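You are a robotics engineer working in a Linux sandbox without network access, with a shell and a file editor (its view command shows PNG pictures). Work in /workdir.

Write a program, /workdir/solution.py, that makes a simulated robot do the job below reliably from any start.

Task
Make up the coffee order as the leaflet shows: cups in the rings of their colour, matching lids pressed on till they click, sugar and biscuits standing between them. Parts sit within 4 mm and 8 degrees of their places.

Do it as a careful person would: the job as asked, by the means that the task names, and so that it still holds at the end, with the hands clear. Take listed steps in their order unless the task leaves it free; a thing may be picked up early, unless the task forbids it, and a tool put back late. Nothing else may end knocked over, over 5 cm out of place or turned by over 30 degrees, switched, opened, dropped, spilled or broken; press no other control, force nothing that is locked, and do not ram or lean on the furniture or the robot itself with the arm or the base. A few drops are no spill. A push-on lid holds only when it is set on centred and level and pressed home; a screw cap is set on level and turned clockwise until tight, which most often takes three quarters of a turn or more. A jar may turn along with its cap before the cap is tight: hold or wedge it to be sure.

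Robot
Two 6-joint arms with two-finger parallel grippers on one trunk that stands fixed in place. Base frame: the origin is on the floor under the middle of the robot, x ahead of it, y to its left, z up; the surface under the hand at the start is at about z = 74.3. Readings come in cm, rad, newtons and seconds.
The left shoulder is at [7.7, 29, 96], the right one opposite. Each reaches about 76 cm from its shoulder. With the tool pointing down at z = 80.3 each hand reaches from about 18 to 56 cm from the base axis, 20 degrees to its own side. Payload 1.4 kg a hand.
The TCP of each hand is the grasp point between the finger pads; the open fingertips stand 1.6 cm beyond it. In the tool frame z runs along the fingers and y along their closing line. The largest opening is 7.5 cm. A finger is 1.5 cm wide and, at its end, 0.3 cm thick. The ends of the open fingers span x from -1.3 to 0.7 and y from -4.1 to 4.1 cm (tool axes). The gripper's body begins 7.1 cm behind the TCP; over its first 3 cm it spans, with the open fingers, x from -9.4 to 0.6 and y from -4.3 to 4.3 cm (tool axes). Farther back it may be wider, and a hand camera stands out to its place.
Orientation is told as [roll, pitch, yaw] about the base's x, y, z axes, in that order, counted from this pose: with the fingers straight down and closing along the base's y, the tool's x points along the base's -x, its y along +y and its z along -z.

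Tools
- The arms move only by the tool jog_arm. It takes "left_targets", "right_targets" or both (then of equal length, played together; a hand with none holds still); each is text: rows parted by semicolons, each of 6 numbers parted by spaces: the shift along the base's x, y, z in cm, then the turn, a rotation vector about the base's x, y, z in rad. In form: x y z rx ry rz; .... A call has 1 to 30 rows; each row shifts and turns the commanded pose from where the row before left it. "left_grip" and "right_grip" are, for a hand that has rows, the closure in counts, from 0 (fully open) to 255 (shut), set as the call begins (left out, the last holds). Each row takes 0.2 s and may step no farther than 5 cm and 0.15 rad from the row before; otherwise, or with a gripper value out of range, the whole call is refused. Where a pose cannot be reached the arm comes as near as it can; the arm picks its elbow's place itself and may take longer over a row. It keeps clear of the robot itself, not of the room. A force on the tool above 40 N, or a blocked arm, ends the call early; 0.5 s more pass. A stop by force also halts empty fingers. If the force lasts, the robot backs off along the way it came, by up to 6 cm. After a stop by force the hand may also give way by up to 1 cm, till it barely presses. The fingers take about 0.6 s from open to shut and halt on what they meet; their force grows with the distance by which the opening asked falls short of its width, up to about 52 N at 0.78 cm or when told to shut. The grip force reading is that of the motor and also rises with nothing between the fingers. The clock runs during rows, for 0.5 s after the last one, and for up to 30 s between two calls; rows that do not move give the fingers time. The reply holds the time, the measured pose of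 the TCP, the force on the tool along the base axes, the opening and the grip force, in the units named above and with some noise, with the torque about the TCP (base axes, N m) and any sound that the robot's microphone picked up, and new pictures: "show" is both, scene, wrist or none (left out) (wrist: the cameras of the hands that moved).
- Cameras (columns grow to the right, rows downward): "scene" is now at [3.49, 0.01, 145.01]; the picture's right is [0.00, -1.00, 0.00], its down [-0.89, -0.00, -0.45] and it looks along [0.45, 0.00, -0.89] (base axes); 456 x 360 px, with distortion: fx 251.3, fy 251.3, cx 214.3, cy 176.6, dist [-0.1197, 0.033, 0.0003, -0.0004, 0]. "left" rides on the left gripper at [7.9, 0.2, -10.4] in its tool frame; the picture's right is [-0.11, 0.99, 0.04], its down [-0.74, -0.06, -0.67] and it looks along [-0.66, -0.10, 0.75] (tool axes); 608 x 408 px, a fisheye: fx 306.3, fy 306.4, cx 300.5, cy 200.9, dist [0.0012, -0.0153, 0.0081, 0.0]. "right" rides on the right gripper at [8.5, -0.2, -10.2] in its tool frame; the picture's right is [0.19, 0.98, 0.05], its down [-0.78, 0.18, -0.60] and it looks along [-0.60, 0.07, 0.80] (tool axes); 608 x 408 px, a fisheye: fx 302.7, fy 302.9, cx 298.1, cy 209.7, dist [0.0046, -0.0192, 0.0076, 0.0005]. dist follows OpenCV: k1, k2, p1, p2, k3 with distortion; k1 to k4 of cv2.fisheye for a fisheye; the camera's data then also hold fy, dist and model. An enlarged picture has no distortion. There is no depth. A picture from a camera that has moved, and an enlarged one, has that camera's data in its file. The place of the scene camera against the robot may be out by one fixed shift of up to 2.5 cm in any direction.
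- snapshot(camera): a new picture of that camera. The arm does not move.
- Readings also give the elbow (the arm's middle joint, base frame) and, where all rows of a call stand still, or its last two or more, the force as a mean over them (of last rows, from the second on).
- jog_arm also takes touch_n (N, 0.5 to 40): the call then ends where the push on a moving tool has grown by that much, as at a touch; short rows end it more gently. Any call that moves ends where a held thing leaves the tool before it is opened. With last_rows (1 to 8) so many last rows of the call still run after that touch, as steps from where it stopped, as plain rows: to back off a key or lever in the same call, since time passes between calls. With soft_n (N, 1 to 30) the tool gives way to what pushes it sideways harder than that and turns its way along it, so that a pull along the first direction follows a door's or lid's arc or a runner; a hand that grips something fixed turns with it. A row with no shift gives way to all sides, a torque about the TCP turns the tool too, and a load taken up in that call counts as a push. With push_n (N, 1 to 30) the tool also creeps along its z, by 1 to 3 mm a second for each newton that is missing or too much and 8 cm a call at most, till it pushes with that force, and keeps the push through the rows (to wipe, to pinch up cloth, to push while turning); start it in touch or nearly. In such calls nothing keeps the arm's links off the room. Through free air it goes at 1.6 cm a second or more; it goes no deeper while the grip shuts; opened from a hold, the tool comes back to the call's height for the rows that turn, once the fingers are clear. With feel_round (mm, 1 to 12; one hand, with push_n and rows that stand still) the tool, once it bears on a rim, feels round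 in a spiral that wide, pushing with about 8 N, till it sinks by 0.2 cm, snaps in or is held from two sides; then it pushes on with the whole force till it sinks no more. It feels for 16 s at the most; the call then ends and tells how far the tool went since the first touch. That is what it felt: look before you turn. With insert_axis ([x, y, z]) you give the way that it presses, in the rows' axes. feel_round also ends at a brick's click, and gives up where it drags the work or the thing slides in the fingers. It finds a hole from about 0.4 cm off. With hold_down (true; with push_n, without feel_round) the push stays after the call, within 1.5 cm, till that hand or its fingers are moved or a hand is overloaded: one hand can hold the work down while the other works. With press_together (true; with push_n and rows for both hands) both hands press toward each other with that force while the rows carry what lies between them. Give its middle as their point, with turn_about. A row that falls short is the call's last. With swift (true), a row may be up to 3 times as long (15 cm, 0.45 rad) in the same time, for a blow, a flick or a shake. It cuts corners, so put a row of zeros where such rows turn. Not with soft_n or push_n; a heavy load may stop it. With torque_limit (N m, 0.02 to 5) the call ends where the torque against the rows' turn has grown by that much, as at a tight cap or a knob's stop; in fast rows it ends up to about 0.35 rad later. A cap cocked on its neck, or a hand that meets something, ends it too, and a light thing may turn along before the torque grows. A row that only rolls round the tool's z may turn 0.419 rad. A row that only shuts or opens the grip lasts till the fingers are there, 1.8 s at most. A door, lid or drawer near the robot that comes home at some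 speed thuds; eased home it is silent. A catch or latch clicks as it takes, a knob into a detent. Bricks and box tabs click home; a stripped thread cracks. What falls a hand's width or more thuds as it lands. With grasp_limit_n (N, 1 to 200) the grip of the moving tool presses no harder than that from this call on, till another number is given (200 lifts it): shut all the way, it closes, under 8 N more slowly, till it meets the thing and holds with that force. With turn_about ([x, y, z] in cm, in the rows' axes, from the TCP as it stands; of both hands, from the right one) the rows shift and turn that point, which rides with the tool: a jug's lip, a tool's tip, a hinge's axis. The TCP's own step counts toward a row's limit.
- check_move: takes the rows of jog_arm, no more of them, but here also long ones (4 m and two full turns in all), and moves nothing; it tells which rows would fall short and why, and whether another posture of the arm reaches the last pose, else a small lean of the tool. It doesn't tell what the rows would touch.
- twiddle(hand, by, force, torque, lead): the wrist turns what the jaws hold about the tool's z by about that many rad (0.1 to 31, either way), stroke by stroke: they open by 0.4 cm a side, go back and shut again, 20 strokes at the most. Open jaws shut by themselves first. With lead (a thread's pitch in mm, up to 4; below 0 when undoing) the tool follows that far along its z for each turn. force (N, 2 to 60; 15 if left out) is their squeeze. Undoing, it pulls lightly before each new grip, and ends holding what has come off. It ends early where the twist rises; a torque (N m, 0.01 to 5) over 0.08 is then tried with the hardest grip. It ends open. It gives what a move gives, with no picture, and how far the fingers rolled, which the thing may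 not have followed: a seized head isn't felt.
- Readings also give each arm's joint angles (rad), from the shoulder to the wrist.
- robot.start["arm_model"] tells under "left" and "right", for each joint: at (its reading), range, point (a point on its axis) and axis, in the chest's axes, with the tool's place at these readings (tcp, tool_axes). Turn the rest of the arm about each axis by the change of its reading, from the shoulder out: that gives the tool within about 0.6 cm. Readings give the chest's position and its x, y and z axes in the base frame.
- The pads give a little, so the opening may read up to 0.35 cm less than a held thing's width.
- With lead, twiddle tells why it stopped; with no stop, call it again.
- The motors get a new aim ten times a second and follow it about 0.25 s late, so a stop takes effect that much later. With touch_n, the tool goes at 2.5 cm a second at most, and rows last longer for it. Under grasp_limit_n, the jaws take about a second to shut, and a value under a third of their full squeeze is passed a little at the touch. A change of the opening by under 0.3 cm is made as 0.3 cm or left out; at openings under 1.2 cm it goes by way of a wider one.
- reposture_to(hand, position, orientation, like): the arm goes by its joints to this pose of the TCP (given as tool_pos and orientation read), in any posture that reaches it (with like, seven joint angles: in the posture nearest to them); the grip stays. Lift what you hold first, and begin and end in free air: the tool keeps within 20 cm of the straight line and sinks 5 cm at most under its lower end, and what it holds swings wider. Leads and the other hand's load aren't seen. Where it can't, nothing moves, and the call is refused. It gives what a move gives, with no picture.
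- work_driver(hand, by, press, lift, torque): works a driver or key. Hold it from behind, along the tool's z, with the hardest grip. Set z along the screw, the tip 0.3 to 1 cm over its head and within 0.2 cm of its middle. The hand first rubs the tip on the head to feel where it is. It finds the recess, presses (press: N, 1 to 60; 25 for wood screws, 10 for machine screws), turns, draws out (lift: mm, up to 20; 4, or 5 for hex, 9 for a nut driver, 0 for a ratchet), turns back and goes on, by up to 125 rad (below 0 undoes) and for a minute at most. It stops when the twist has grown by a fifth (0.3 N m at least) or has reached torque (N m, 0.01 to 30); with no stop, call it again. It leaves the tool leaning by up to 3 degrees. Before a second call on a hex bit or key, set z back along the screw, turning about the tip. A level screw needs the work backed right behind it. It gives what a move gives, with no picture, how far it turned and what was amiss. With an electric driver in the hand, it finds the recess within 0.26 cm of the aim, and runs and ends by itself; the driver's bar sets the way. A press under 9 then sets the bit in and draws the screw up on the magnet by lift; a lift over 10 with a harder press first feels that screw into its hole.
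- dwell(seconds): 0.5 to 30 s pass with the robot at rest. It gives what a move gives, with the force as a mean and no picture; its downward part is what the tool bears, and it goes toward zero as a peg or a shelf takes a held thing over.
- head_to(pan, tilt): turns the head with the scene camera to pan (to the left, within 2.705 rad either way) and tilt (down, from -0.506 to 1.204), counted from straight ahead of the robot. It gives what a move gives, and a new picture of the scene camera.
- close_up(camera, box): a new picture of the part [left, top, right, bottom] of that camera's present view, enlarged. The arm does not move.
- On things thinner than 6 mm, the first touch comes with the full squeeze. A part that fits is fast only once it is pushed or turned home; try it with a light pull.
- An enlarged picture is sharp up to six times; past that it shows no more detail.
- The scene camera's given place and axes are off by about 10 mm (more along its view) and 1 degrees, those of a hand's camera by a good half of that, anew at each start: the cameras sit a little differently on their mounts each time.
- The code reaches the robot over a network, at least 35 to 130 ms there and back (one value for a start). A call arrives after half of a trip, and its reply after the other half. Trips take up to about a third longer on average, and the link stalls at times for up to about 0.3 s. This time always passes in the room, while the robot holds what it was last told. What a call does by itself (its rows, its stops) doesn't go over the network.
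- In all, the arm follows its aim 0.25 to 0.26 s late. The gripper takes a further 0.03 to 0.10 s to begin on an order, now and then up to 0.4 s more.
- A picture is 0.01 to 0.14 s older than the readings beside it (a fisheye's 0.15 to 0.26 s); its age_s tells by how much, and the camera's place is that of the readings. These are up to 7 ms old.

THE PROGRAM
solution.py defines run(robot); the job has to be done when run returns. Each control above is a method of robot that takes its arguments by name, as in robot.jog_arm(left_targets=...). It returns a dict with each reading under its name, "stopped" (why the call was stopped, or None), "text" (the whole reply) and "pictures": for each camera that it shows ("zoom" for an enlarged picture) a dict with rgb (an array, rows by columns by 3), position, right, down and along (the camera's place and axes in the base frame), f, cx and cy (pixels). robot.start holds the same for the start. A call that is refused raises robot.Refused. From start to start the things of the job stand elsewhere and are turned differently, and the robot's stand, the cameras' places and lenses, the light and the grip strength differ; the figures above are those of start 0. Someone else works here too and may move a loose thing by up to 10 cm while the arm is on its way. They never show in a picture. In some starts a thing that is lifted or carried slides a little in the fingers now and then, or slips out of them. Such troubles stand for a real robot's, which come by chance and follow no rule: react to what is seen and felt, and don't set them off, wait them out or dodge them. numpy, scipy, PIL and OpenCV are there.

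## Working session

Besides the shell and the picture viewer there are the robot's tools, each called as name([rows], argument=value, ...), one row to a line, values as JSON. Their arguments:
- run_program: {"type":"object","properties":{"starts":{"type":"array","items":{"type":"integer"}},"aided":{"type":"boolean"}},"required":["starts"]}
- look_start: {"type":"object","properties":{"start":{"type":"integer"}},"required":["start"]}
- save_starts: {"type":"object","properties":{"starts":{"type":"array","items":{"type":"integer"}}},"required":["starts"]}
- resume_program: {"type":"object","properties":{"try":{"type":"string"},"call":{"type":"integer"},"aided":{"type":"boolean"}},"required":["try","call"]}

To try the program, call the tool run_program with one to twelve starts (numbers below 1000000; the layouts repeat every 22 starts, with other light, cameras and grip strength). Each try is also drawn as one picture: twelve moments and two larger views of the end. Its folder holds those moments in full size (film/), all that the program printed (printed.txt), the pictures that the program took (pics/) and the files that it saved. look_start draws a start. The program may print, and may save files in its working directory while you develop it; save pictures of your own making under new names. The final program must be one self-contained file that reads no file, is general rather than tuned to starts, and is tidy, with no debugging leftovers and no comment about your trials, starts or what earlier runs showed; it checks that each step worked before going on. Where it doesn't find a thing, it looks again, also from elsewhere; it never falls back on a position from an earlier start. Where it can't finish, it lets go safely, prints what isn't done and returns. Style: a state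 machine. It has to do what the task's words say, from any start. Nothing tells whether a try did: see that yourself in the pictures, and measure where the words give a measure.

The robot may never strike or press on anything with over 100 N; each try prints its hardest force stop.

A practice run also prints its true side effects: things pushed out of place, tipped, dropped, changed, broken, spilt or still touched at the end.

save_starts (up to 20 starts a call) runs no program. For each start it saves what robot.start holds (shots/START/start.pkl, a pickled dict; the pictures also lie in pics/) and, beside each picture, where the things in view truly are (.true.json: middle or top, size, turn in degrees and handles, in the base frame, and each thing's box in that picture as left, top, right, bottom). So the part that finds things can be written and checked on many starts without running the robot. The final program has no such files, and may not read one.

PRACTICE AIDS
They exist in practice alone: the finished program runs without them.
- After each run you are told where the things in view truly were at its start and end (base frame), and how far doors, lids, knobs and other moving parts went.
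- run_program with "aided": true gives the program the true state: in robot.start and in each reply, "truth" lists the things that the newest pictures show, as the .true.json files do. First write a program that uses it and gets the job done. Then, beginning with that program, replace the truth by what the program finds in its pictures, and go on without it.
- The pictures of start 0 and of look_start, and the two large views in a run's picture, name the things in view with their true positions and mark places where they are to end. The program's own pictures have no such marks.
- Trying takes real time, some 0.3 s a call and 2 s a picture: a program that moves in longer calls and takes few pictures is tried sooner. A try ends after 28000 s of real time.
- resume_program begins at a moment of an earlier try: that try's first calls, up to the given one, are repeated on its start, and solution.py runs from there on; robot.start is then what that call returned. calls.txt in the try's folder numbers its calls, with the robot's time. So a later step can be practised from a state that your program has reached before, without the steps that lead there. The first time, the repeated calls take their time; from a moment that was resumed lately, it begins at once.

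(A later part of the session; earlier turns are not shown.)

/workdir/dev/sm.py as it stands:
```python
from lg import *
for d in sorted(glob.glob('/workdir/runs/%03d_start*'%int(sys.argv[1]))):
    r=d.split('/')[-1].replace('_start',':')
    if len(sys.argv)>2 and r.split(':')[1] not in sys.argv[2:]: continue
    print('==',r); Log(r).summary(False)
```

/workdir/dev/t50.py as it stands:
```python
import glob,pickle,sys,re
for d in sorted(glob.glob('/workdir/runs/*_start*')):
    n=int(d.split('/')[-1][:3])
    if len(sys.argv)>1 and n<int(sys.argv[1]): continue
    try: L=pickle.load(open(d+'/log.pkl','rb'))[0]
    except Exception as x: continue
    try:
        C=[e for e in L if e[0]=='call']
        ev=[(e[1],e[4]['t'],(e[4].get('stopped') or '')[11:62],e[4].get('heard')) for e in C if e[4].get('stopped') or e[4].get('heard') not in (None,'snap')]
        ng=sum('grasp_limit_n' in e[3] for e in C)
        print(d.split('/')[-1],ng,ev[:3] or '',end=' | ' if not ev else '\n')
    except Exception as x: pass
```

run_program(starts=[315,309,313,317,318,319,320,321,322,323,324,325])

```text
start 315: the program ran to its end; ended at 969 s after 689 calls; force stops 0; side effects: none; picture: runs/033_start315/film.png
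truly, at the start (base frame, cm): cup carrier middle [33.3, 4.8, 75.2], turned -177.0 degrees; black piccolo cup middle [21.8, 23.5, 76.8], turned -96.0 degrees; black piccolo cup middle [36.4, 20.4, 76.8], turned -83.0 degrees; white piccolo cup middle [29.4, -17.5, 76.8], turned -80.0 degrees; white piccolo cup middle [37.9, -16.8, 76.8], turned -120.0 degrees; wrapped biscuit middle [52.6, 25.4, 77.9], turned 76.0 degrees; sugar stick middle [54.1, 31.2, 78.0]; wrapped biscuit middle [47.4, -26.0, 77.9], turned 75.0 degrees; sugar stick middle [45.9, -31.8, 78.0]; black piccolo lid middle [31.6, 36.1, 74.5], turned -142.0 degrees; black piccolo lid middle [44.2, 33.3, 74.5], turned -65.0 degrees; white piccolo lid middle [25.9, -31.3, 74.5], turned -13.0 degrees; white piccolo lid middle [34.9, -34.8, 74.5], turned 41.0 degrees; sugar caddy middle [53.3, 28.1, 75.0], turned -104.0 degrees; sugar caddy middle [46.7, -28.7, 75.0], turned -105.0 degrees; leaflet middle [66.2, 0.4, 87.9], turned -100.0 degrees
truly, at the end (base frame, cm): cup carrier middle [33.6, 4.9, 75.1], turned -178.0 degrees; black piccolo cup middle [41.7, 0.5, 77.2], turned 167.0 degrees; black piccolo cup middle [41.4, 9.6, 77.2], turned -104.0 degrees; white piccolo cup middle [26.1, 0.2, 77.1], turned -95.0 degrees; white piccolo cup middle [25.8, 9.4, 77.1], turned -72.0 degrees; wrapped biscuit middle [33.9, -1.2, 77.7], turned 1.0 degrees; sugar stick middle [33.6, 7.1, 77.8]; wrapped biscuit middle [33.3, 11.0, 77.7], turned -177.0 degrees; sugar stick middle [33.7, 2.8, 77.8]; black piccolo lid middle [41.7, 0.5, 80.6], turned 150.0 degrees; black piccolo lid middle [41.4, 9.6, 80.6], turned -103.0 degrees; white piccolo lid middle [26.1, 0.2, 80.6], turned 99.0 degrees; white piccolo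 lid middle [25.8, 9.4, 80.6], turned 119.0 degrees; sugar caddy middle [46.7, -28.7, 75.0], turned -105.0 degrees
The order is made up.
calls 689 views 282 real 1735 cpu 92

start 309: the program ran to its end; ended at 962 s after 713 calls; force stops 0; side effects: none; picture: runs/033_start309/film.png
truly, at the start (base frame, cm): cup carrier middle [46.8, 9.0, 74.6], turned -96.0 degrees; black piccolo cup middle [32.0, 23.4, 76.1], turned -79.0 degrees; black piccolo cup middle [46.7, 28.8, 76.1], turned -94.0 degrees; white piccolo cup middle [32.3, -15.5, 76.1], turned -87.0 degrees; white piccolo cup middle [39.5, -18.3, 76.1], turned -111.0 degrees; wrapped biscuit middle [60.5, 31.5, 77.1], turned 132.0 degrees; sugar stick middle [56.6, 35.7, 77.2]; wrapped biscuit middle [61.7, -10.7, 77.1], turned 96.0 degrees; sugar stick middle [62.3, -16.3, 77.2]; black piccolo lid middle [32.7, 36.3, 73.9], turned -48.0 degrees; black piccolo lid middle [46.5, 38.6, 73.9], turned -71.0 degrees; white piccolo lid middle [40.4, -27.8, 73.9], turned -25.0 degrees; white piccolo lid middle [50.1, -28.4, 73.9], turned 67.0 degrees; sugar caddy middle [58.7, 33.4, 74.4], turned -48.0 degrees; sugar caddy middle [62.0, -13.3, 74.4], turned -84.0 degrees; leaflet middle [74.9, 5.1, 86.1], turned -83.0 degrees
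truly, at the end (base frame, cm): cup carrier middle [47.2, 9.1, 74.6], turned -96.0 degrees; black piccolo cup middle [52.4, 16.1, 76.4], turned -60.0 degrees; black piccolo cup middle [43.7, 16.8, 76.4], turned -114.0 degrees; white piccolo cup middle [50.9, 1.3, 76.4], turned -66.0 degrees; white piccolo cup middle [42.2, 2.2, 76.4], turned -96.0 degrees; wrapped biscuit middle [53.0, 8.4, 76.9], turned 84.0 degrees; sugar stick middle [49.1, 8.9, 77.0]; wrapped biscuit middle [41.4, 9.8, 76.9], turned 84.0 degrees; sugar stick middle [45.2, 9.2, 77.1]; black piccolo lid middle [52.4, 16.1, 79.7], turned -90.0 degrees; black piccolo lid middle [43.7, 16.8, 79.7], turned -111.0 degrees; white piccolo lid middle [42.2, 2.2, 79.7], turned 11.0 degrees; white piccolo lid middle [50.9, 1.3, 79.7], turned 100.0 degrees
The order is made up.
calls 713 views 308 real 1759 cpu 97

start 313: the program ran to its end; ended at 1055 s after 750 calls; force stops 0; side effects: none; picture: runs/033_start313/film.png
truly, at the start (base frame, cm): cup carrier middle [46.0, 8.2, 75.1], turned 92.0 degrees; black piccolo cup middle [28.5, 25.2, 76.6], turned -66.0 degrees; black piccolo cup middle [36.9, 26.6, 76.6], turned -77.0 degrees; white piccolo cup middle [40.6, -18.8, 76.6], turned -69.0 degrees; white piccolo cup middle [50.0, -12.4, 76.6], turned -80.0 degrees; wrapped biscuit middle [61.6, 31.4, 77.7], turned 80.0 degrees; sugar stick middle [62.6, 37.1, 77.8]; wrapped biscuit middle [59.8, -23.6, 77.7], turned 107.0 degrees; sugar stick middle [61.4, -29.1, 77.8]; black piccolo lid middle [31.6, 39.0, 74.4], turned -94.0 degrees; black piccolo lid middle [48.5, 27.6, 74.4], turned -22.0 degrees; white piccolo lid middle [35.7, -28.1, 74.4], turned 22.0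 degrees; white piccolo lid middle [51.4, -27.0, 74.4], turned 50.0 degrees; sugar caddy middle [62.1, 34.1, 74.9], turned -100.0 degrees; sugar caddy middle [60.5, -26.2, 74.9], turned -73.0 degrees
truly, at the end (base frame, cm): cup carrier middle [46.7, 8.3, 75.1], turned 92.0 degrees; black piccolo cup middle [51.3, 1.1, 77.0], turned -31.0 degrees; black piccolo cup middle [42.5, 0.7, 77.0], turned -104.0 degrees; white piccolo cup middle [42.1, 15.7, 77.0], turned -48.0 degrees; white piccolo cup middle [50.9, 15.8, 77.0], turned -57.0 degrees; wrapped biscuit middle [52.4, 8.5, 77.5], turned 92.0 degrees; sugar stick middle [48.7, 8.4, 77.6]; wrapped biscuit middle [40.9, 8.3, 77.5], turned 92.0 degrees; sugar stick middle [44.7, 8.3, 77.6]; black piccolo lid middle [51.3, 1.1, 80.2], turned -165.0 degrees; black piccolo lid middle [42.5, 0.7, 80.2], turned -61.0 degrees; white piccolo lid middle [42.1, 15.7, 80.2], turned 75.0 degrees; white piccolo lid middle [50.9, 15.8, 80.2], turned 90.0 degrees
The order is made up.
calls 750 views 332 real 1971 cpu 103

start 317: the program ran to its end; ended at 1119 s after 855 calls; force stops 0; side effects: none; picture: runs/033_start317/film.png
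truly, at the start (base frame, cm): cup carrier middle [37.1, 0.4, 74.9], turned 176.0 degrees; black piccolo cup middle [31.0, 26.3, 76.5], turned -24.0 degrees; black piccolo cup middle [43.2, 24.8, 76.5], turned -90.0 degrees; white piccolo cup middle [27.3, -18.0, 76.5], turned -87.0 degrees; white piccolo cup middle [44.4, -17.3, 76.5], turned -14.0 degrees; wrapped biscuit middle [53.6, 20.3, 77.6], turned -87.0 degrees; sugar stick middle [54.2, 26.2, 77.7]; wrapped biscuit middle [52.9, -20.9, 77.6], turned 117.0 degrees; sugar stick middle [55.6, -26.2, 77.7]; black piccolo lid middle [31.4, 34.6, 74.2], turned -48.0 degrees; black piccolo lid middle [52.0, 38.5, 74.2], turned -4.0 degrees; white piccolo lid middle [26.6, -26.9, 74.2], turned -9.0 degrees; white piccolo lid middle [36.1, -28.1, 74.2], turned 113.0 degrees; sugar caddy middle [53.9, 23.1, 74.7], turned -96.0 degrees; sugar caddy middle [54.2, -23.4, 74.7], turned -63.0 degrees; leaflet middle [70.2, 5.8, 85.9], turned -93.0 degrees
truly, at the end (base frame, cm): cup carrier middle [37.3, 0.4, 74.9], turned 176.0 degrees; black piccolo cup middle [45.4, 4.2, 76.9], turned -32.0 degrees; black piccolo cup middle [44.8, -4.8, 76.9], turned -121.0 degrees; white piccolo cup middle [29.3, -3.5, 76.9], turned -80.0 degrees; white piccolo cup middle [29.9, 5.4, 76.9], turned 26.0 degrees; wrapped biscuit middle [36.8, -5.6, 77.4], turned 176.0 degrees; sugar stick middle [37.4, 2.4, 77.5]; wrapped biscuit middle [37.7, 6.6, 77.4], turned 176.0 degrees; sugar stick middle [37.1, -1.6, 77.5]; black piccolo lid middle [45.4, 4.2, 80.2], turned -132.0 degrees; black piccolo lid middle [44.8, -4.8, 80.2], turned -50.0 degrees; white piccolo lid middle [29.9, 5.4, 80.2], turned 95.0 degrees; white piccolo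 lid middle [29.3, -3.5, 80.2], turned 158.0 degrees
The order is made up.
calls 855 views 394 real 2112 cpu 104

start 318: the program ran to its end; ended at 966 s after 725 calls; force stops 0; side effects: none; picture: runs/033_start318/film.png
truly, at the start (base frame, cm): cup carrier middle [31.6, -0.2, 75.8], turned 84.0 degrees; black piccolo cup middle [29.9, 20.0, 77.4], turned -87.0 degrees; black piccolo cup middle [42.5, 20.1, 77.4], turned -86.0 degrees; white piccolo cup middle [26.1, -19.9, 77.4], turned -119.0 degrees; white piccolo cup middle [35.7, -24.5, 77.4], turned -97.0 degrees; wrapped biscuit middle [50.3, 24.1, 78.4], turned 72.0 degrees; sugar stick middle [52.1, 29.5, 78.5]; wrapped biscuit middle [51.1, -28.5, 78.4], turned 72.0 degrees; sugar stick middle [49.2, -33.9, 78.5]; black piccolo lid middle [30.1, 31.2, 75.2], turned 25.0 degrees; black piccolo lid middle [43.0, 35.5, 75.2], turned -24.0 degrees; white piccolo lid middle [24.2, -31.6, 75.2], turned -26.0 degrees; white piccolo lid middle [35.5, -35.9, 75.2], turned 29.0 degrees; sugar caddy middle [51.2, 26.6, 75.6], turned -108.0 degrees; sugar caddy middle [50.3, -31.0, 75.6], turned -108.0 degrees; leaflet middle [66.1, 0.1, 88.1], turned -102.0 degrees
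truly, at the end (base frame, cm): cup carrier middle [31.7, -0.4, 75.8], turned 84.0 degrees; black piccolo cup middle [26.5, -7.4, 77.7], turned -75.0 degrees; black piccolo cup middle [35.3, -8.4, 77.7], turned -126.0 degrees; white piccolo cup middle [28.1, 7.6, 77.7], turned -107.0 degrees; white piccolo cup middle [37.0, 6.7, 77.7], turned -65.0 degrees; wrapped biscuit middle [37.6, -1.0, 78.2], turned 84.0 degrees; sugar stick middle [29.7, -0.2, 78.3]; wrapped biscuit middle [25.8, 0.4, 78.2], turned 84.0 degrees; sugar stick middle [33.7, -0.5, 78.3]; black piccolo lid middle [35.3, -8.4, 81.0], turned -71.0 degrees; black piccolo lid middle [26.5, -7.4, 81.0], turned -96.0 degrees; white piccolo lid middle [37.0, 6.7, 81.0], turned 142.0 degrees; white piccolo lid middle [28.1, 7.6, 81.0], turned 96.0 degrees; sugar caddy middle [50.2, -31.0, 75.6], turned -109.0 degrees; sugar caddy middle [51.1, 26.6, 75.6], turned -108.0 degrees
The order is made up.
calls 725 views 306 real 1762 cpu 93

start 319: the program ran to its end; ended at 1018 s after 707 calls; force stops 0; side effects: none; picture: runs/033_start319/film.png
truly, at the start (base frame, cm): cup carrier middle [38.0, 0.5, 76.4], turned 161.0 degrees; black piccolo cup middle [31.2, 22.8, 78.0], turned -65.0 degrees; black piccolo cup middle [47.1, 20.7, 78.0], turned -79.0 degrees; white piccolo cup middle [33.6, -18.9, 78.0], turned -85.0 degrees; white piccolo cup middle [43.5, -21.1, 78.0], turned -89.0 degrees; wrapped biscuit middle [57.3, 24.0, 79.1], turned 76.0 degrees; sugar stick middle [58.7, 29.8, 79.2]; wrapped biscuit middle [57.6, -24.1, 79.1], turned 88.0 degrees; sugar stick middle [57.4, -30.1, 79.2]; black piccolo lid middle [37.4, 33.9, 75.7], turned -115.0 degrees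; black piccolo lid middle [47.7, 33.9, 75.7], turned -47.0 degrees; white piccolo lid middle [37.3, -33.3, 75.7], turned 22.0 degrees; white piccolo lid middle [49.0, -31.2, 75.7], turned 59.0 degrees; sugar caddy middle [57.5, -26.9, 76.2], turned -92.0 degrees
truly, at the end (base frame, cm): cup carrier middle [38.2, 0.6, 76.4], turned 160.0 degrees; black piccolo cup middle [44.1, -6.4, 78.4], turned -87.0 degrees; black piccolo cup middle [47.2, 2.2, 78.4], turned -94.0 degrees; white piccolo cup middle [32.3, 7.4, 78.4], turned -32.0 degrees; white piccolo cup middle [29.5, -1.0, 78.4], turned -54.0 degrees; wrapped biscuit middle [36.1, -5.2, 78.9], turned -20.0 degrees; sugar stick middle [37.5, -1.4, 79.0]; wrapped biscuit middle [40.2, 6.5, 78.9], turned 162.0 degrees; sugar stick middle [38.9, 2.6, 79.0]; black piccolo lid middle [47.2, 2.2, 81.8], turned -159.0 degrees; black piccolo lid middle [44.1, -6.4, 81.8], turned -100.0 degrees; white piccolo lid middle [32.3, 7.4, 81.8], turned 81.0 degrees; white piccolo lid middle [29.5, -1.0, 81.8], turned 116.0 degrees
The order is made up.
calls 707 views 292 real 1803 cpu 96

start 320: the program ran to its end; ended at 1716 s after 1661 calls; force stops 0; side effects: none; picture: runs/033_start320/film.png
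truly, at the start (base frame, cm): cup carrier middle [40.5, 2.5, 76.0], turned 57.0 degrees; black piccolo cup middle [30.6, 23.6, 77.5], turned -98.0 degrees; black piccolo cup middle [45.7, 20.4, 77.5], turned -109.0 degrees; white piccolo cup middle [36.3, -20.7, 77.5], turned -114.0 degrees; white piccolo cup middle [46.9, -24.1, 77.5], turned -80.0 degrees; wrapped biscuit middle [61.5, 25.6, 78.6], turned 83.0 degrees; sugar stick middle [62.2, 31.5, 78.8]; wrapped biscuit middle [58.0, -25.8, 78.6], turned 83.0 degrees; sugar stick middle [57.2, -31.7, 78.8]; black piccolo lid middle [35.7, 35.4, 75.3], turned -106.0 degrees; black piccolo lid middle [51.7, 31.6, 75.3], turned -46.0 degrees; white piccolo lid middle [29.1, -33.9, 75.3], turned 36.0 degrees; white piccolo lid middle [47.9, -36.8, 75.3], turned 47.0 degrees; sugar caddy middle [57.6, -28.5, 75.8], turned -97.0 degrees; leaflet middle [73.9, -1.2, 86.9], turned -82.0 degrees
truly, at the end (base frame, cm): cup carrier middle [40.8, 2.6, 76.0], turned 58.0 degrees; black piccolo cup middle [40.5, -6.4, 77.9], turned -108.0 degrees; black piccolo cup middle [33.0, -1.7, 77.9], turned -150.0 degrees; white piccolo cup middle [41.3, 11.6, 77.9], turned -87.0 degrees; white piccolo cup middle [48.8, 6.6, 77.9], turned -65.0 degrees; wrapped biscuit middle [35.7, 5.8, 78.4], turned 56.0 degrees; sugar stick middle [42.6, 1.5, 78.5]; wrapped biscuit middle [45.9, -0.6, 78.4], turned 58.0 degrees; sugar stick middle [39.1, 3.7, 78.6]; black piccolo lid middle [33.0, -1.7, 81.3], turned -168.0 degrees; black piccolo lid middle [40.5, -6.4, 81.3], turned -103.0 degrees; white piccolo lid middle [48.8, 6.6, 81.3], turned 141.0 degrees; white piccolo lid middle [41.3, 11.6, 81.3], turned 103.0 degrees
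The order is made up.
calls 1661 views 933 real 4017 cpu 164

start 321: the program ran to its end; ended at 1030 s after 788 calls; force stops 0; side effects: none; picture: runs/033_start321/film.png
truly, at the start (base frame, cm): cup carrier middle [41.5, 5.4, 75.4], turned -173.0 degrees; black piccolo cup middle [29.6, 24.2, 77.1], turned -79.0 degrees; black piccolo cup middle [46.2, 22.5, 77.1], turned -79.0 degrees; white piccolo cup middle [41.2, -8.8, 77.1], turned -73.0 degrees; white piccolo cup middle [52.6, -8.7, 77.1], turned -93.0 degrees; wrapped biscuit middle [56.6, 28.1, 78.2], turned 88.0 degrees; sugar stick middle [56.8, 34.3, 78.4]; wrapped biscuit middle [59.6, -16.8, 78.2], turned 102.0 degrees; sugar stick middle [60.8, -22.8, 78.3]; black piccolo lid middle [30.5, 34.0, 74.7], turned -46.0 degrees; black piccolo lid middle [41.0, 34.5, 74.7], turned -40.0 degrees; white piccolo lid middle [41.4, -32.1, 74.7], turned 10.0 degrees; white piccolo lid middle [51.5, -33.2, 74.7], turned 144.0 degrees; sugar caddy middle [56.7, 31.0, 75.2], turned -92.0 degrees
truly, at the end (base frame, cm): cup carrier middle [41.7, 5.5, 75.4], turned -174.0 degrees; black piccolo cup middle [49.1, 11.1, 77.5], turned -62.0 degrees; black piccolo cup middle [50.3, 1.5, 77.5], turned -93.0 degrees; white piccolo cup middle [33.2, 9.3, 77.5], turned -49.0 degrees; white piccolo cup middle [34.2, 0.0, 77.5], turned -61.0 degrees; wrapped biscuit middle [42.4, -0.8, 78.0], turned 6.0 degrees; sugar stick middle [41.5, 7.7, 78.2]; wrapped biscuit middle [40.9, 11.8, 78.0], turned -174.0 degrees; sugar stick middle [42.0, 3.4, 78.2]; black piccolo lid middle [49.1, 11.1, 81.0], turned -117.0 degrees; black piccolo lid middle [50.3, 1.5, 81.0], turned -72.0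 degrees; white piccolo lid middle [34.2, 0.0, 81.0], turned 62.0 degrees; white piccolo lid middle [33.2, 9.3, 81.0], turned -152.0 degrees
The order is made up.
calls 788 views 350 real 2002 cpu 97

start 322: the program ran to its end; ended at 1025 s after 800 calls; force stops 0; side effects: none; picture: runs/033_start322/film.png
truly, at the start (base frame, cm): cup carrier middle [45.2, 10.0, 76.3], turned -165.0 degrees; black piccolo cup middle [31.8, 27.2, 77.9], turned 35.0 degrees; black piccolo cup middle [43.6, 25.9, 77.9], turned -68.0 degrees; white piccolo cup middle [39.3, -14.6, 77.9], turned -61.0 degrees; white piccolo cup middle [54.5, -4.4, 77.9], turned -70.0 degrees; wrapped biscuit middle [55.3, 32.4, 79.1], turned 107.0 degrees; sugar stick middle [53.5, 38.3, 79.2]; wrapped biscuit middle [70.0, -13.4, 79.1], turned 95.0 degrees; sugar stick middle [70.5, -19.6, 79.2]; black piccolo lid middle [28.0, 36.5, 75.5], turned -2.0 degrees; black piccolo lid middle [40.8, 40.2, 75.5], turned -11.0 degrees; white piccolo lid middle [37.1, -27.7, 75.5], turned -12.0 degrees; white piccolo lid middle [52.1, -15.2, 75.5], turned 77.0 degrees; sugar caddy middle [54.5, 35.2, 76.1], turned -73.0 degrees; leaflet middle [73.0, 16.9, 87.7], turned -86.0 degrees
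truly, at the end (base frame, cm): cup carrier middle [45.4, 10.0, 76.3], turned -165.0 degrees; black piccolo cup middle [54.6, 7.4, 78.3], turned 51.0 degrees; black piccolo cup middle [52.0, 16.6, 78.3], turned -87.0 degrees; white piccolo cup middle [36.6, 12.7, 78.3], turned -27.0 degrees; white piccolo cup middle [38.9, 3.5, 78.3], turned -64.0 degrees; wrapped biscuit middle [43.9, 16.3, 78.8], turned 14.0 degrees; sugar stick middle [45.0, 12.1, 79.0]; wrapped biscuit middle [47.1, 3.7, 78.8], turned -165.0 degrees; sugar stick middle [46.0, 8.0, 79.0]; black piccolo lid middle [54.6, 7.4, 81.8], turned -80.0 degrees; black piccolo lid middle [52.0, 16.6, 81.8], turned -46.0 degrees; white piccolo lid middle [38.9, 3.5, 81.8], turned 30.0 degrees; white piccolo lid middle [36.6, 12.7, 81.8], turned 111.0 degrees; sugar caddy middle [54.5, 35.2, 76.1], turned -73.0 degrees
truly, parts that move: label print key slides from 0 (shut) to 3 (open) mm: -0 at the start, -0 to -0 on the way, -0 at the end
The order is made up.
calls 800 views 351 real 1931 cpu 105

start 323: the program ran to its end; ended at 1050 s after 768 calls; force stops 0; side effects: none; picture: runs/033_start323/film.png
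truly, at the start (base frame, cm): cup carrier middle [49.2, 3.6, 75.9], turned 1.0 degrees; black piccolo cup middle [40.4, 20.3, 77.5], turned -98.0 degrees; black piccolo cup middle [50.9, 24.9, 77.5], turned -94.0 degrees; white piccolo cup middle [37.5, -18.7, 77.5], turned -82.0 degrees; white piccolo cup middle [54.1, -13.6, 77.5], turned -82.0 degrees; wrapped biscuit middle [62.9, 27.3, 78.6], turned 99.0 degrees; sugar stick middle [61.9, 33.2, 78.7]; wrapped biscuit middle [56.2, -23.1, 78.6], turned 99.0 degrees; sugar stick middle [57.1, -29.0, 78.7]; black piccolo lid middle [38.3, 41.3, 75.2], turned -105.0 degrees; black piccolo lid middle [50.9, 35.8, 75.2], turned -37.0 degrees; white piccolo lid middle [34.2, -34.1, 75.2], turned -4.0 degrees; white piccolo lid middle [47.8, -31.3, 75.2], turned 41.0 degrees; sugar caddy middle [56.6, -25.8, 75.7], turned -81.0 degrees
truly, at the end (base frame, cm): cup carrier middle [49.8, 4.0, 75.9], turned 1.0 degrees; black piccolo cup middle [42.1, 8.3, 77.9], turned -116.0 degrees; black piccolo cup middle [42.1, -0.8, 77.9], turned -121.0 degrees; white piccolo cup middle [57.6, 8.7, 77.9], turned -42.0 degrees; white piccolo cup middle [57.8, -0.3, 77.9], turned -66.0 degrees; wrapped biscuit middle [49.8, 10.1, 78.4], turned 1.0 degrees; sugar stick middle [49.8, 6.0, 78.5]; wrapped biscuit middle [50.1, -2.2, 78.4], turned -179.0 degrees; sugar stick middle [49.9, 2.0, 78.5]; black piccolo lid middle [42.1, -0.8, 81.3], turned -153.0 degrees; black piccolo lid middle [42.1, 8.3, 81.3], turned -82.0 degrees; white piccolo lid middle [57.6, 8.7, 81.3], turned 74.0 degrees; white piccolo lid middle [57.8, -0.3, 81.3], turned 74.0 degrees
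The order is made up.
calls 768 views 338 real 1948 cpu 106

start 324: the program ran to its end; ended at 1135 s after 852 calls; force stops 0; side effects: none; picture: runs/033_start324/film.png
truly, at the start (base frame, cm): cup carrier middle [42.4, 4.1, 75.8], turned -7.0 degrees; black piccolo cup middle [36.7, 21.8, 77.5], turned 67.0 degrees; black piccolo cup middle [49.0, 22.2, 77.5], turned -57.0 degrees; white piccolo cup middle [35.9, -16.9, 77.5], turned -133.0 degrees; white piccolo cup middle [47.5, -19.0, 77.5], turned 152.0 degrees; wrapped biscuit middle [59.0, 24.2, 78.7], turned 89.0 degrees; sugar stick middle [59.1, 30.6, 78.8]; wrapped biscuit middle [58.1, -16.5, 78.7], turned 78.0 degrees; sugar stick middle [56.7, -22.7, 78.8]; black piccolo lid middle [34.0, 33.6, 75.1], turned -91.0 degrees; black piccolo lid middle [44.9, 37.1, 75.1], turned -42.0 degrees; white piccolo lid middle [36.5, -33.2, 75.1], turned 85.0 degrees; white piccolo lid middle [47.8, -37.7, 75.1], turned 74.0 degrees; sugar caddy middle [59.1, 27.2, 75.6], turned -91.0 degrees
truly, at the end (base frame, cm): cup carrier middle [42.9, 4.2, 75.8], turned -7.0 degrees; black piccolo cup middle [34.0, 0.3, 77.9], turned 35.0 degrees; black piccolo cup middle [35.4, 9.9, 77.9], turned -80.0 degrees; white piccolo cup middle [51.8, 8.1, 77.9], turned -108.0 degrees; white piccolo cup middle [50.4, -1.8, 77.9], turned 179.0 degrees; wrapped biscuit middle [43.7, 10.8, 78.5], turned -6.0 degrees; sugar stick middle [43.1, 6.3, 78.6]; wrapped biscuit middle [42.0, -2.3, 78.5], turned 175.0 degrees; sugar stick middle [42.6, 2.1, 78.6]; black piccolo lid middle [34.0, 0.3, 81.5], turned -143.0 degrees; black piccolo lid middle [35.4, 9.9, 81.5], turned -87.0 degrees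; white piccolo lid middle [51.8, 8.1, 81.5], turned 131.0 degrees; white piccolo lid middle [50.4, -1.8, 81.6], turned 115.0 degrees
The order is made up.
calls 852 views 383 real 2145 cpu 113

start 325: the program ran to its end; ended at 927 s after 688 calls; force stops 0; side effects: none; picture: runs/033_start325/film.png
truly, at the start (base frame, cm): cup carrier middle [34.6, 5.3, 76.0], turned -86.0 degrees; black piccolo cup middle [27.4, 26.1, 77.6], turned -84.0 degrees; black piccolo cup middle [48.5, 26.0, 77.6], turned -115.0 degrees; white piccolo cup middle [39.4, -15.8, 77.6], turned -82.0 degrees; white piccolo cup middle [54.9, -6.1, 77.6], turned -54.0 degrees; wrapped biscuit middle [66.5, 25.0, 78.7], turned 74.0 degrees; sugar stick middle [68.2, 30.9, 78.9]; wrapped biscuit middle [56.9, -17.6, 78.7], turned 93.0 degrees; sugar stick middle [57.2, -23.6, 78.9]; black piccolo lid middle [35.2, 35.1, 75.3], turned -117.0 degrees; black piccolo lid middle [49.8, 39.9, 75.3], turned -30.0 degrees; white piccolo lid middle [32.5, -28.4, 75.3], turned 30.0 degrees; white piccolo lid middle [44.4, -30.9, 75.3], turned 51.0 degrees; sugar caddy middle [57.0, -20.4, 75.8], turned -87.0 degrees; leaflet middle [73.7, -3.0, 88.6], turned -90.0 degrees
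truly, at the end (base frame, cm): cup carrier middle [34.9, 5.3, 76.0], turned -86.0 degrees; black piccolo cup middle [29.9, 12.7, 78.0], turned -102.0 degrees; black piccolo cup middle [39.1, 13.4, 78.0], turned -136.0 degrees; white piccolo cup middle [40.2, -2.3, 78.0], turned -60.0 degrees; white piccolo cup middle [30.9, -2.8, 78.0], turned -19.0 degrees; wrapped biscuit middle [41.1, 5.6, 78.5], turned 94.0 degrees; sugar stick middle [37.0, 5.4, 78.7]; wrapped biscuit middle [28.6, 4.9, 78.5], turned 93.0 degrees; sugar stick middle [32.8, 5.2, 78.7]; black piccolo lid middle [39.1, 13.4, 81.5], turned -155.0 degrees; black piccolo lid middle [29.9, 12.7, 81.5], turned -86.0 degrees; white piccolo lid middle [40.2, -2.3, 81.5], turned 48.0 degrees; white piccolo lid middle [30.9, -2.8, 81.5], turned 101.0 degrees
The order is made up.
calls 688 views 287 real 1650 cpu 95
```

```bash
cd /workdir/dev && export OMP_NUM_THREADS=1 && cp -r ../parts ../parts_run33 && ls ../runs/033_start320 && python3 sm.py 33 && python3 t50.py 33 | head -30
```

```text
calls.txt
film
film.png
log.pkl
pics
printed.txt
solution.py
== 033:309
#9 c480 sugar stick r m1.4 t0 l34>34 agcmATmATIRC  
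== 033:313
#9 c481 sugar stick l m1.6 t0 l30>30 agcmATmATmATIRC  
== 033:315
== 033:317
#5 c274 white lid r m1.5 t0 l15>15 aB  
#9 c418 sugar stick l m2.0 t0 l20>20 agcmATmATmATIRC [(431, '13 (left hand): the held thing left the tool;')] 
#10 c583 sugar stick r m1.9 t0 l20>20 agcmATmATmATIRC  
== 033:318
#8 c411 sugar stick r m2.0 t0 l20>20 agcmATmATIRC  
== 033:319
#2 c131 white cup r m2.0 t0 l20>20 aB  
#6 c279 black lid l m2.0 t0 l20>20 agcmAIRC [(290, '1 (left hand): the held thing left the tool; ')] 
== 033:320
#9 c491 sugar stick l m1.6 t0 l30>30 agcmATmATmATmATmATmATmATmATmATmATmATmATmATmATmATmATmATmATmATmATmATmATmATmATmATPcmAIRt   <m1.00 t0 [38 30 78] TNoneNone>
== 033:321
#9 c485 sugar stick r m1.6 t0 l30>30 agcmATmATmATIRC  
#11 c710 biscuit r m1.4 t0 l34>34 agcmAAAIRC  
== 033:322
#0 c42 white cup r m1.9 t0 l20>20 aB  
#6 c279 black lid l m1.7 t0 l20>20 agcmAAAIRC  
#9 c433 sugar stick l m2.0 t0 l20>20 agcmATmATIRC  
#10 c557 sugar stick r m0.6 t0 l54>54 agcmATmATIRC  
== 033:323
#1 c87 white cup r m1.3 t0 l38>38 aB  
#10 c488 sugar stick r m1.6 t0 l30>30 agcmATmATmATIRC  
== 033:324
#0 c42 white cup r m1.8 t0 l25>25 aB  
#8 c366 white lid r m1.4 t0 l34>34 agccBt [(381, '14 (right hand): the held thing left the tool')]  <m0.66 t0 [43 -20 75] TNoneNone>
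#10 c444 sugar stick r m1.9 t0 l20>20 agcmATmATIRC  
#11 c570 sugar stick l m1.8 t0 l25>25 agcmATmATmATIRC  
== 033:325
033_start309 12  | 033_start313 12  | 033_start315 12  | 033_start317 12 [(431, 690.7, 'row 13 (left hand): the held thing left the tool; t', None)]
033_start318 12  | 033_start319 13 [(290, 464.4, 'row 1 (left hand): the held thing left the tool; th', None)]
033_start320 13  | 033_start321 12  | 033_start322 12  | 033_start323 12  | 033_start324 13 [(381, 597.7, 'row 14 (right hand): the held thing left the tool; ', None)]
033_start325 12  | 
```

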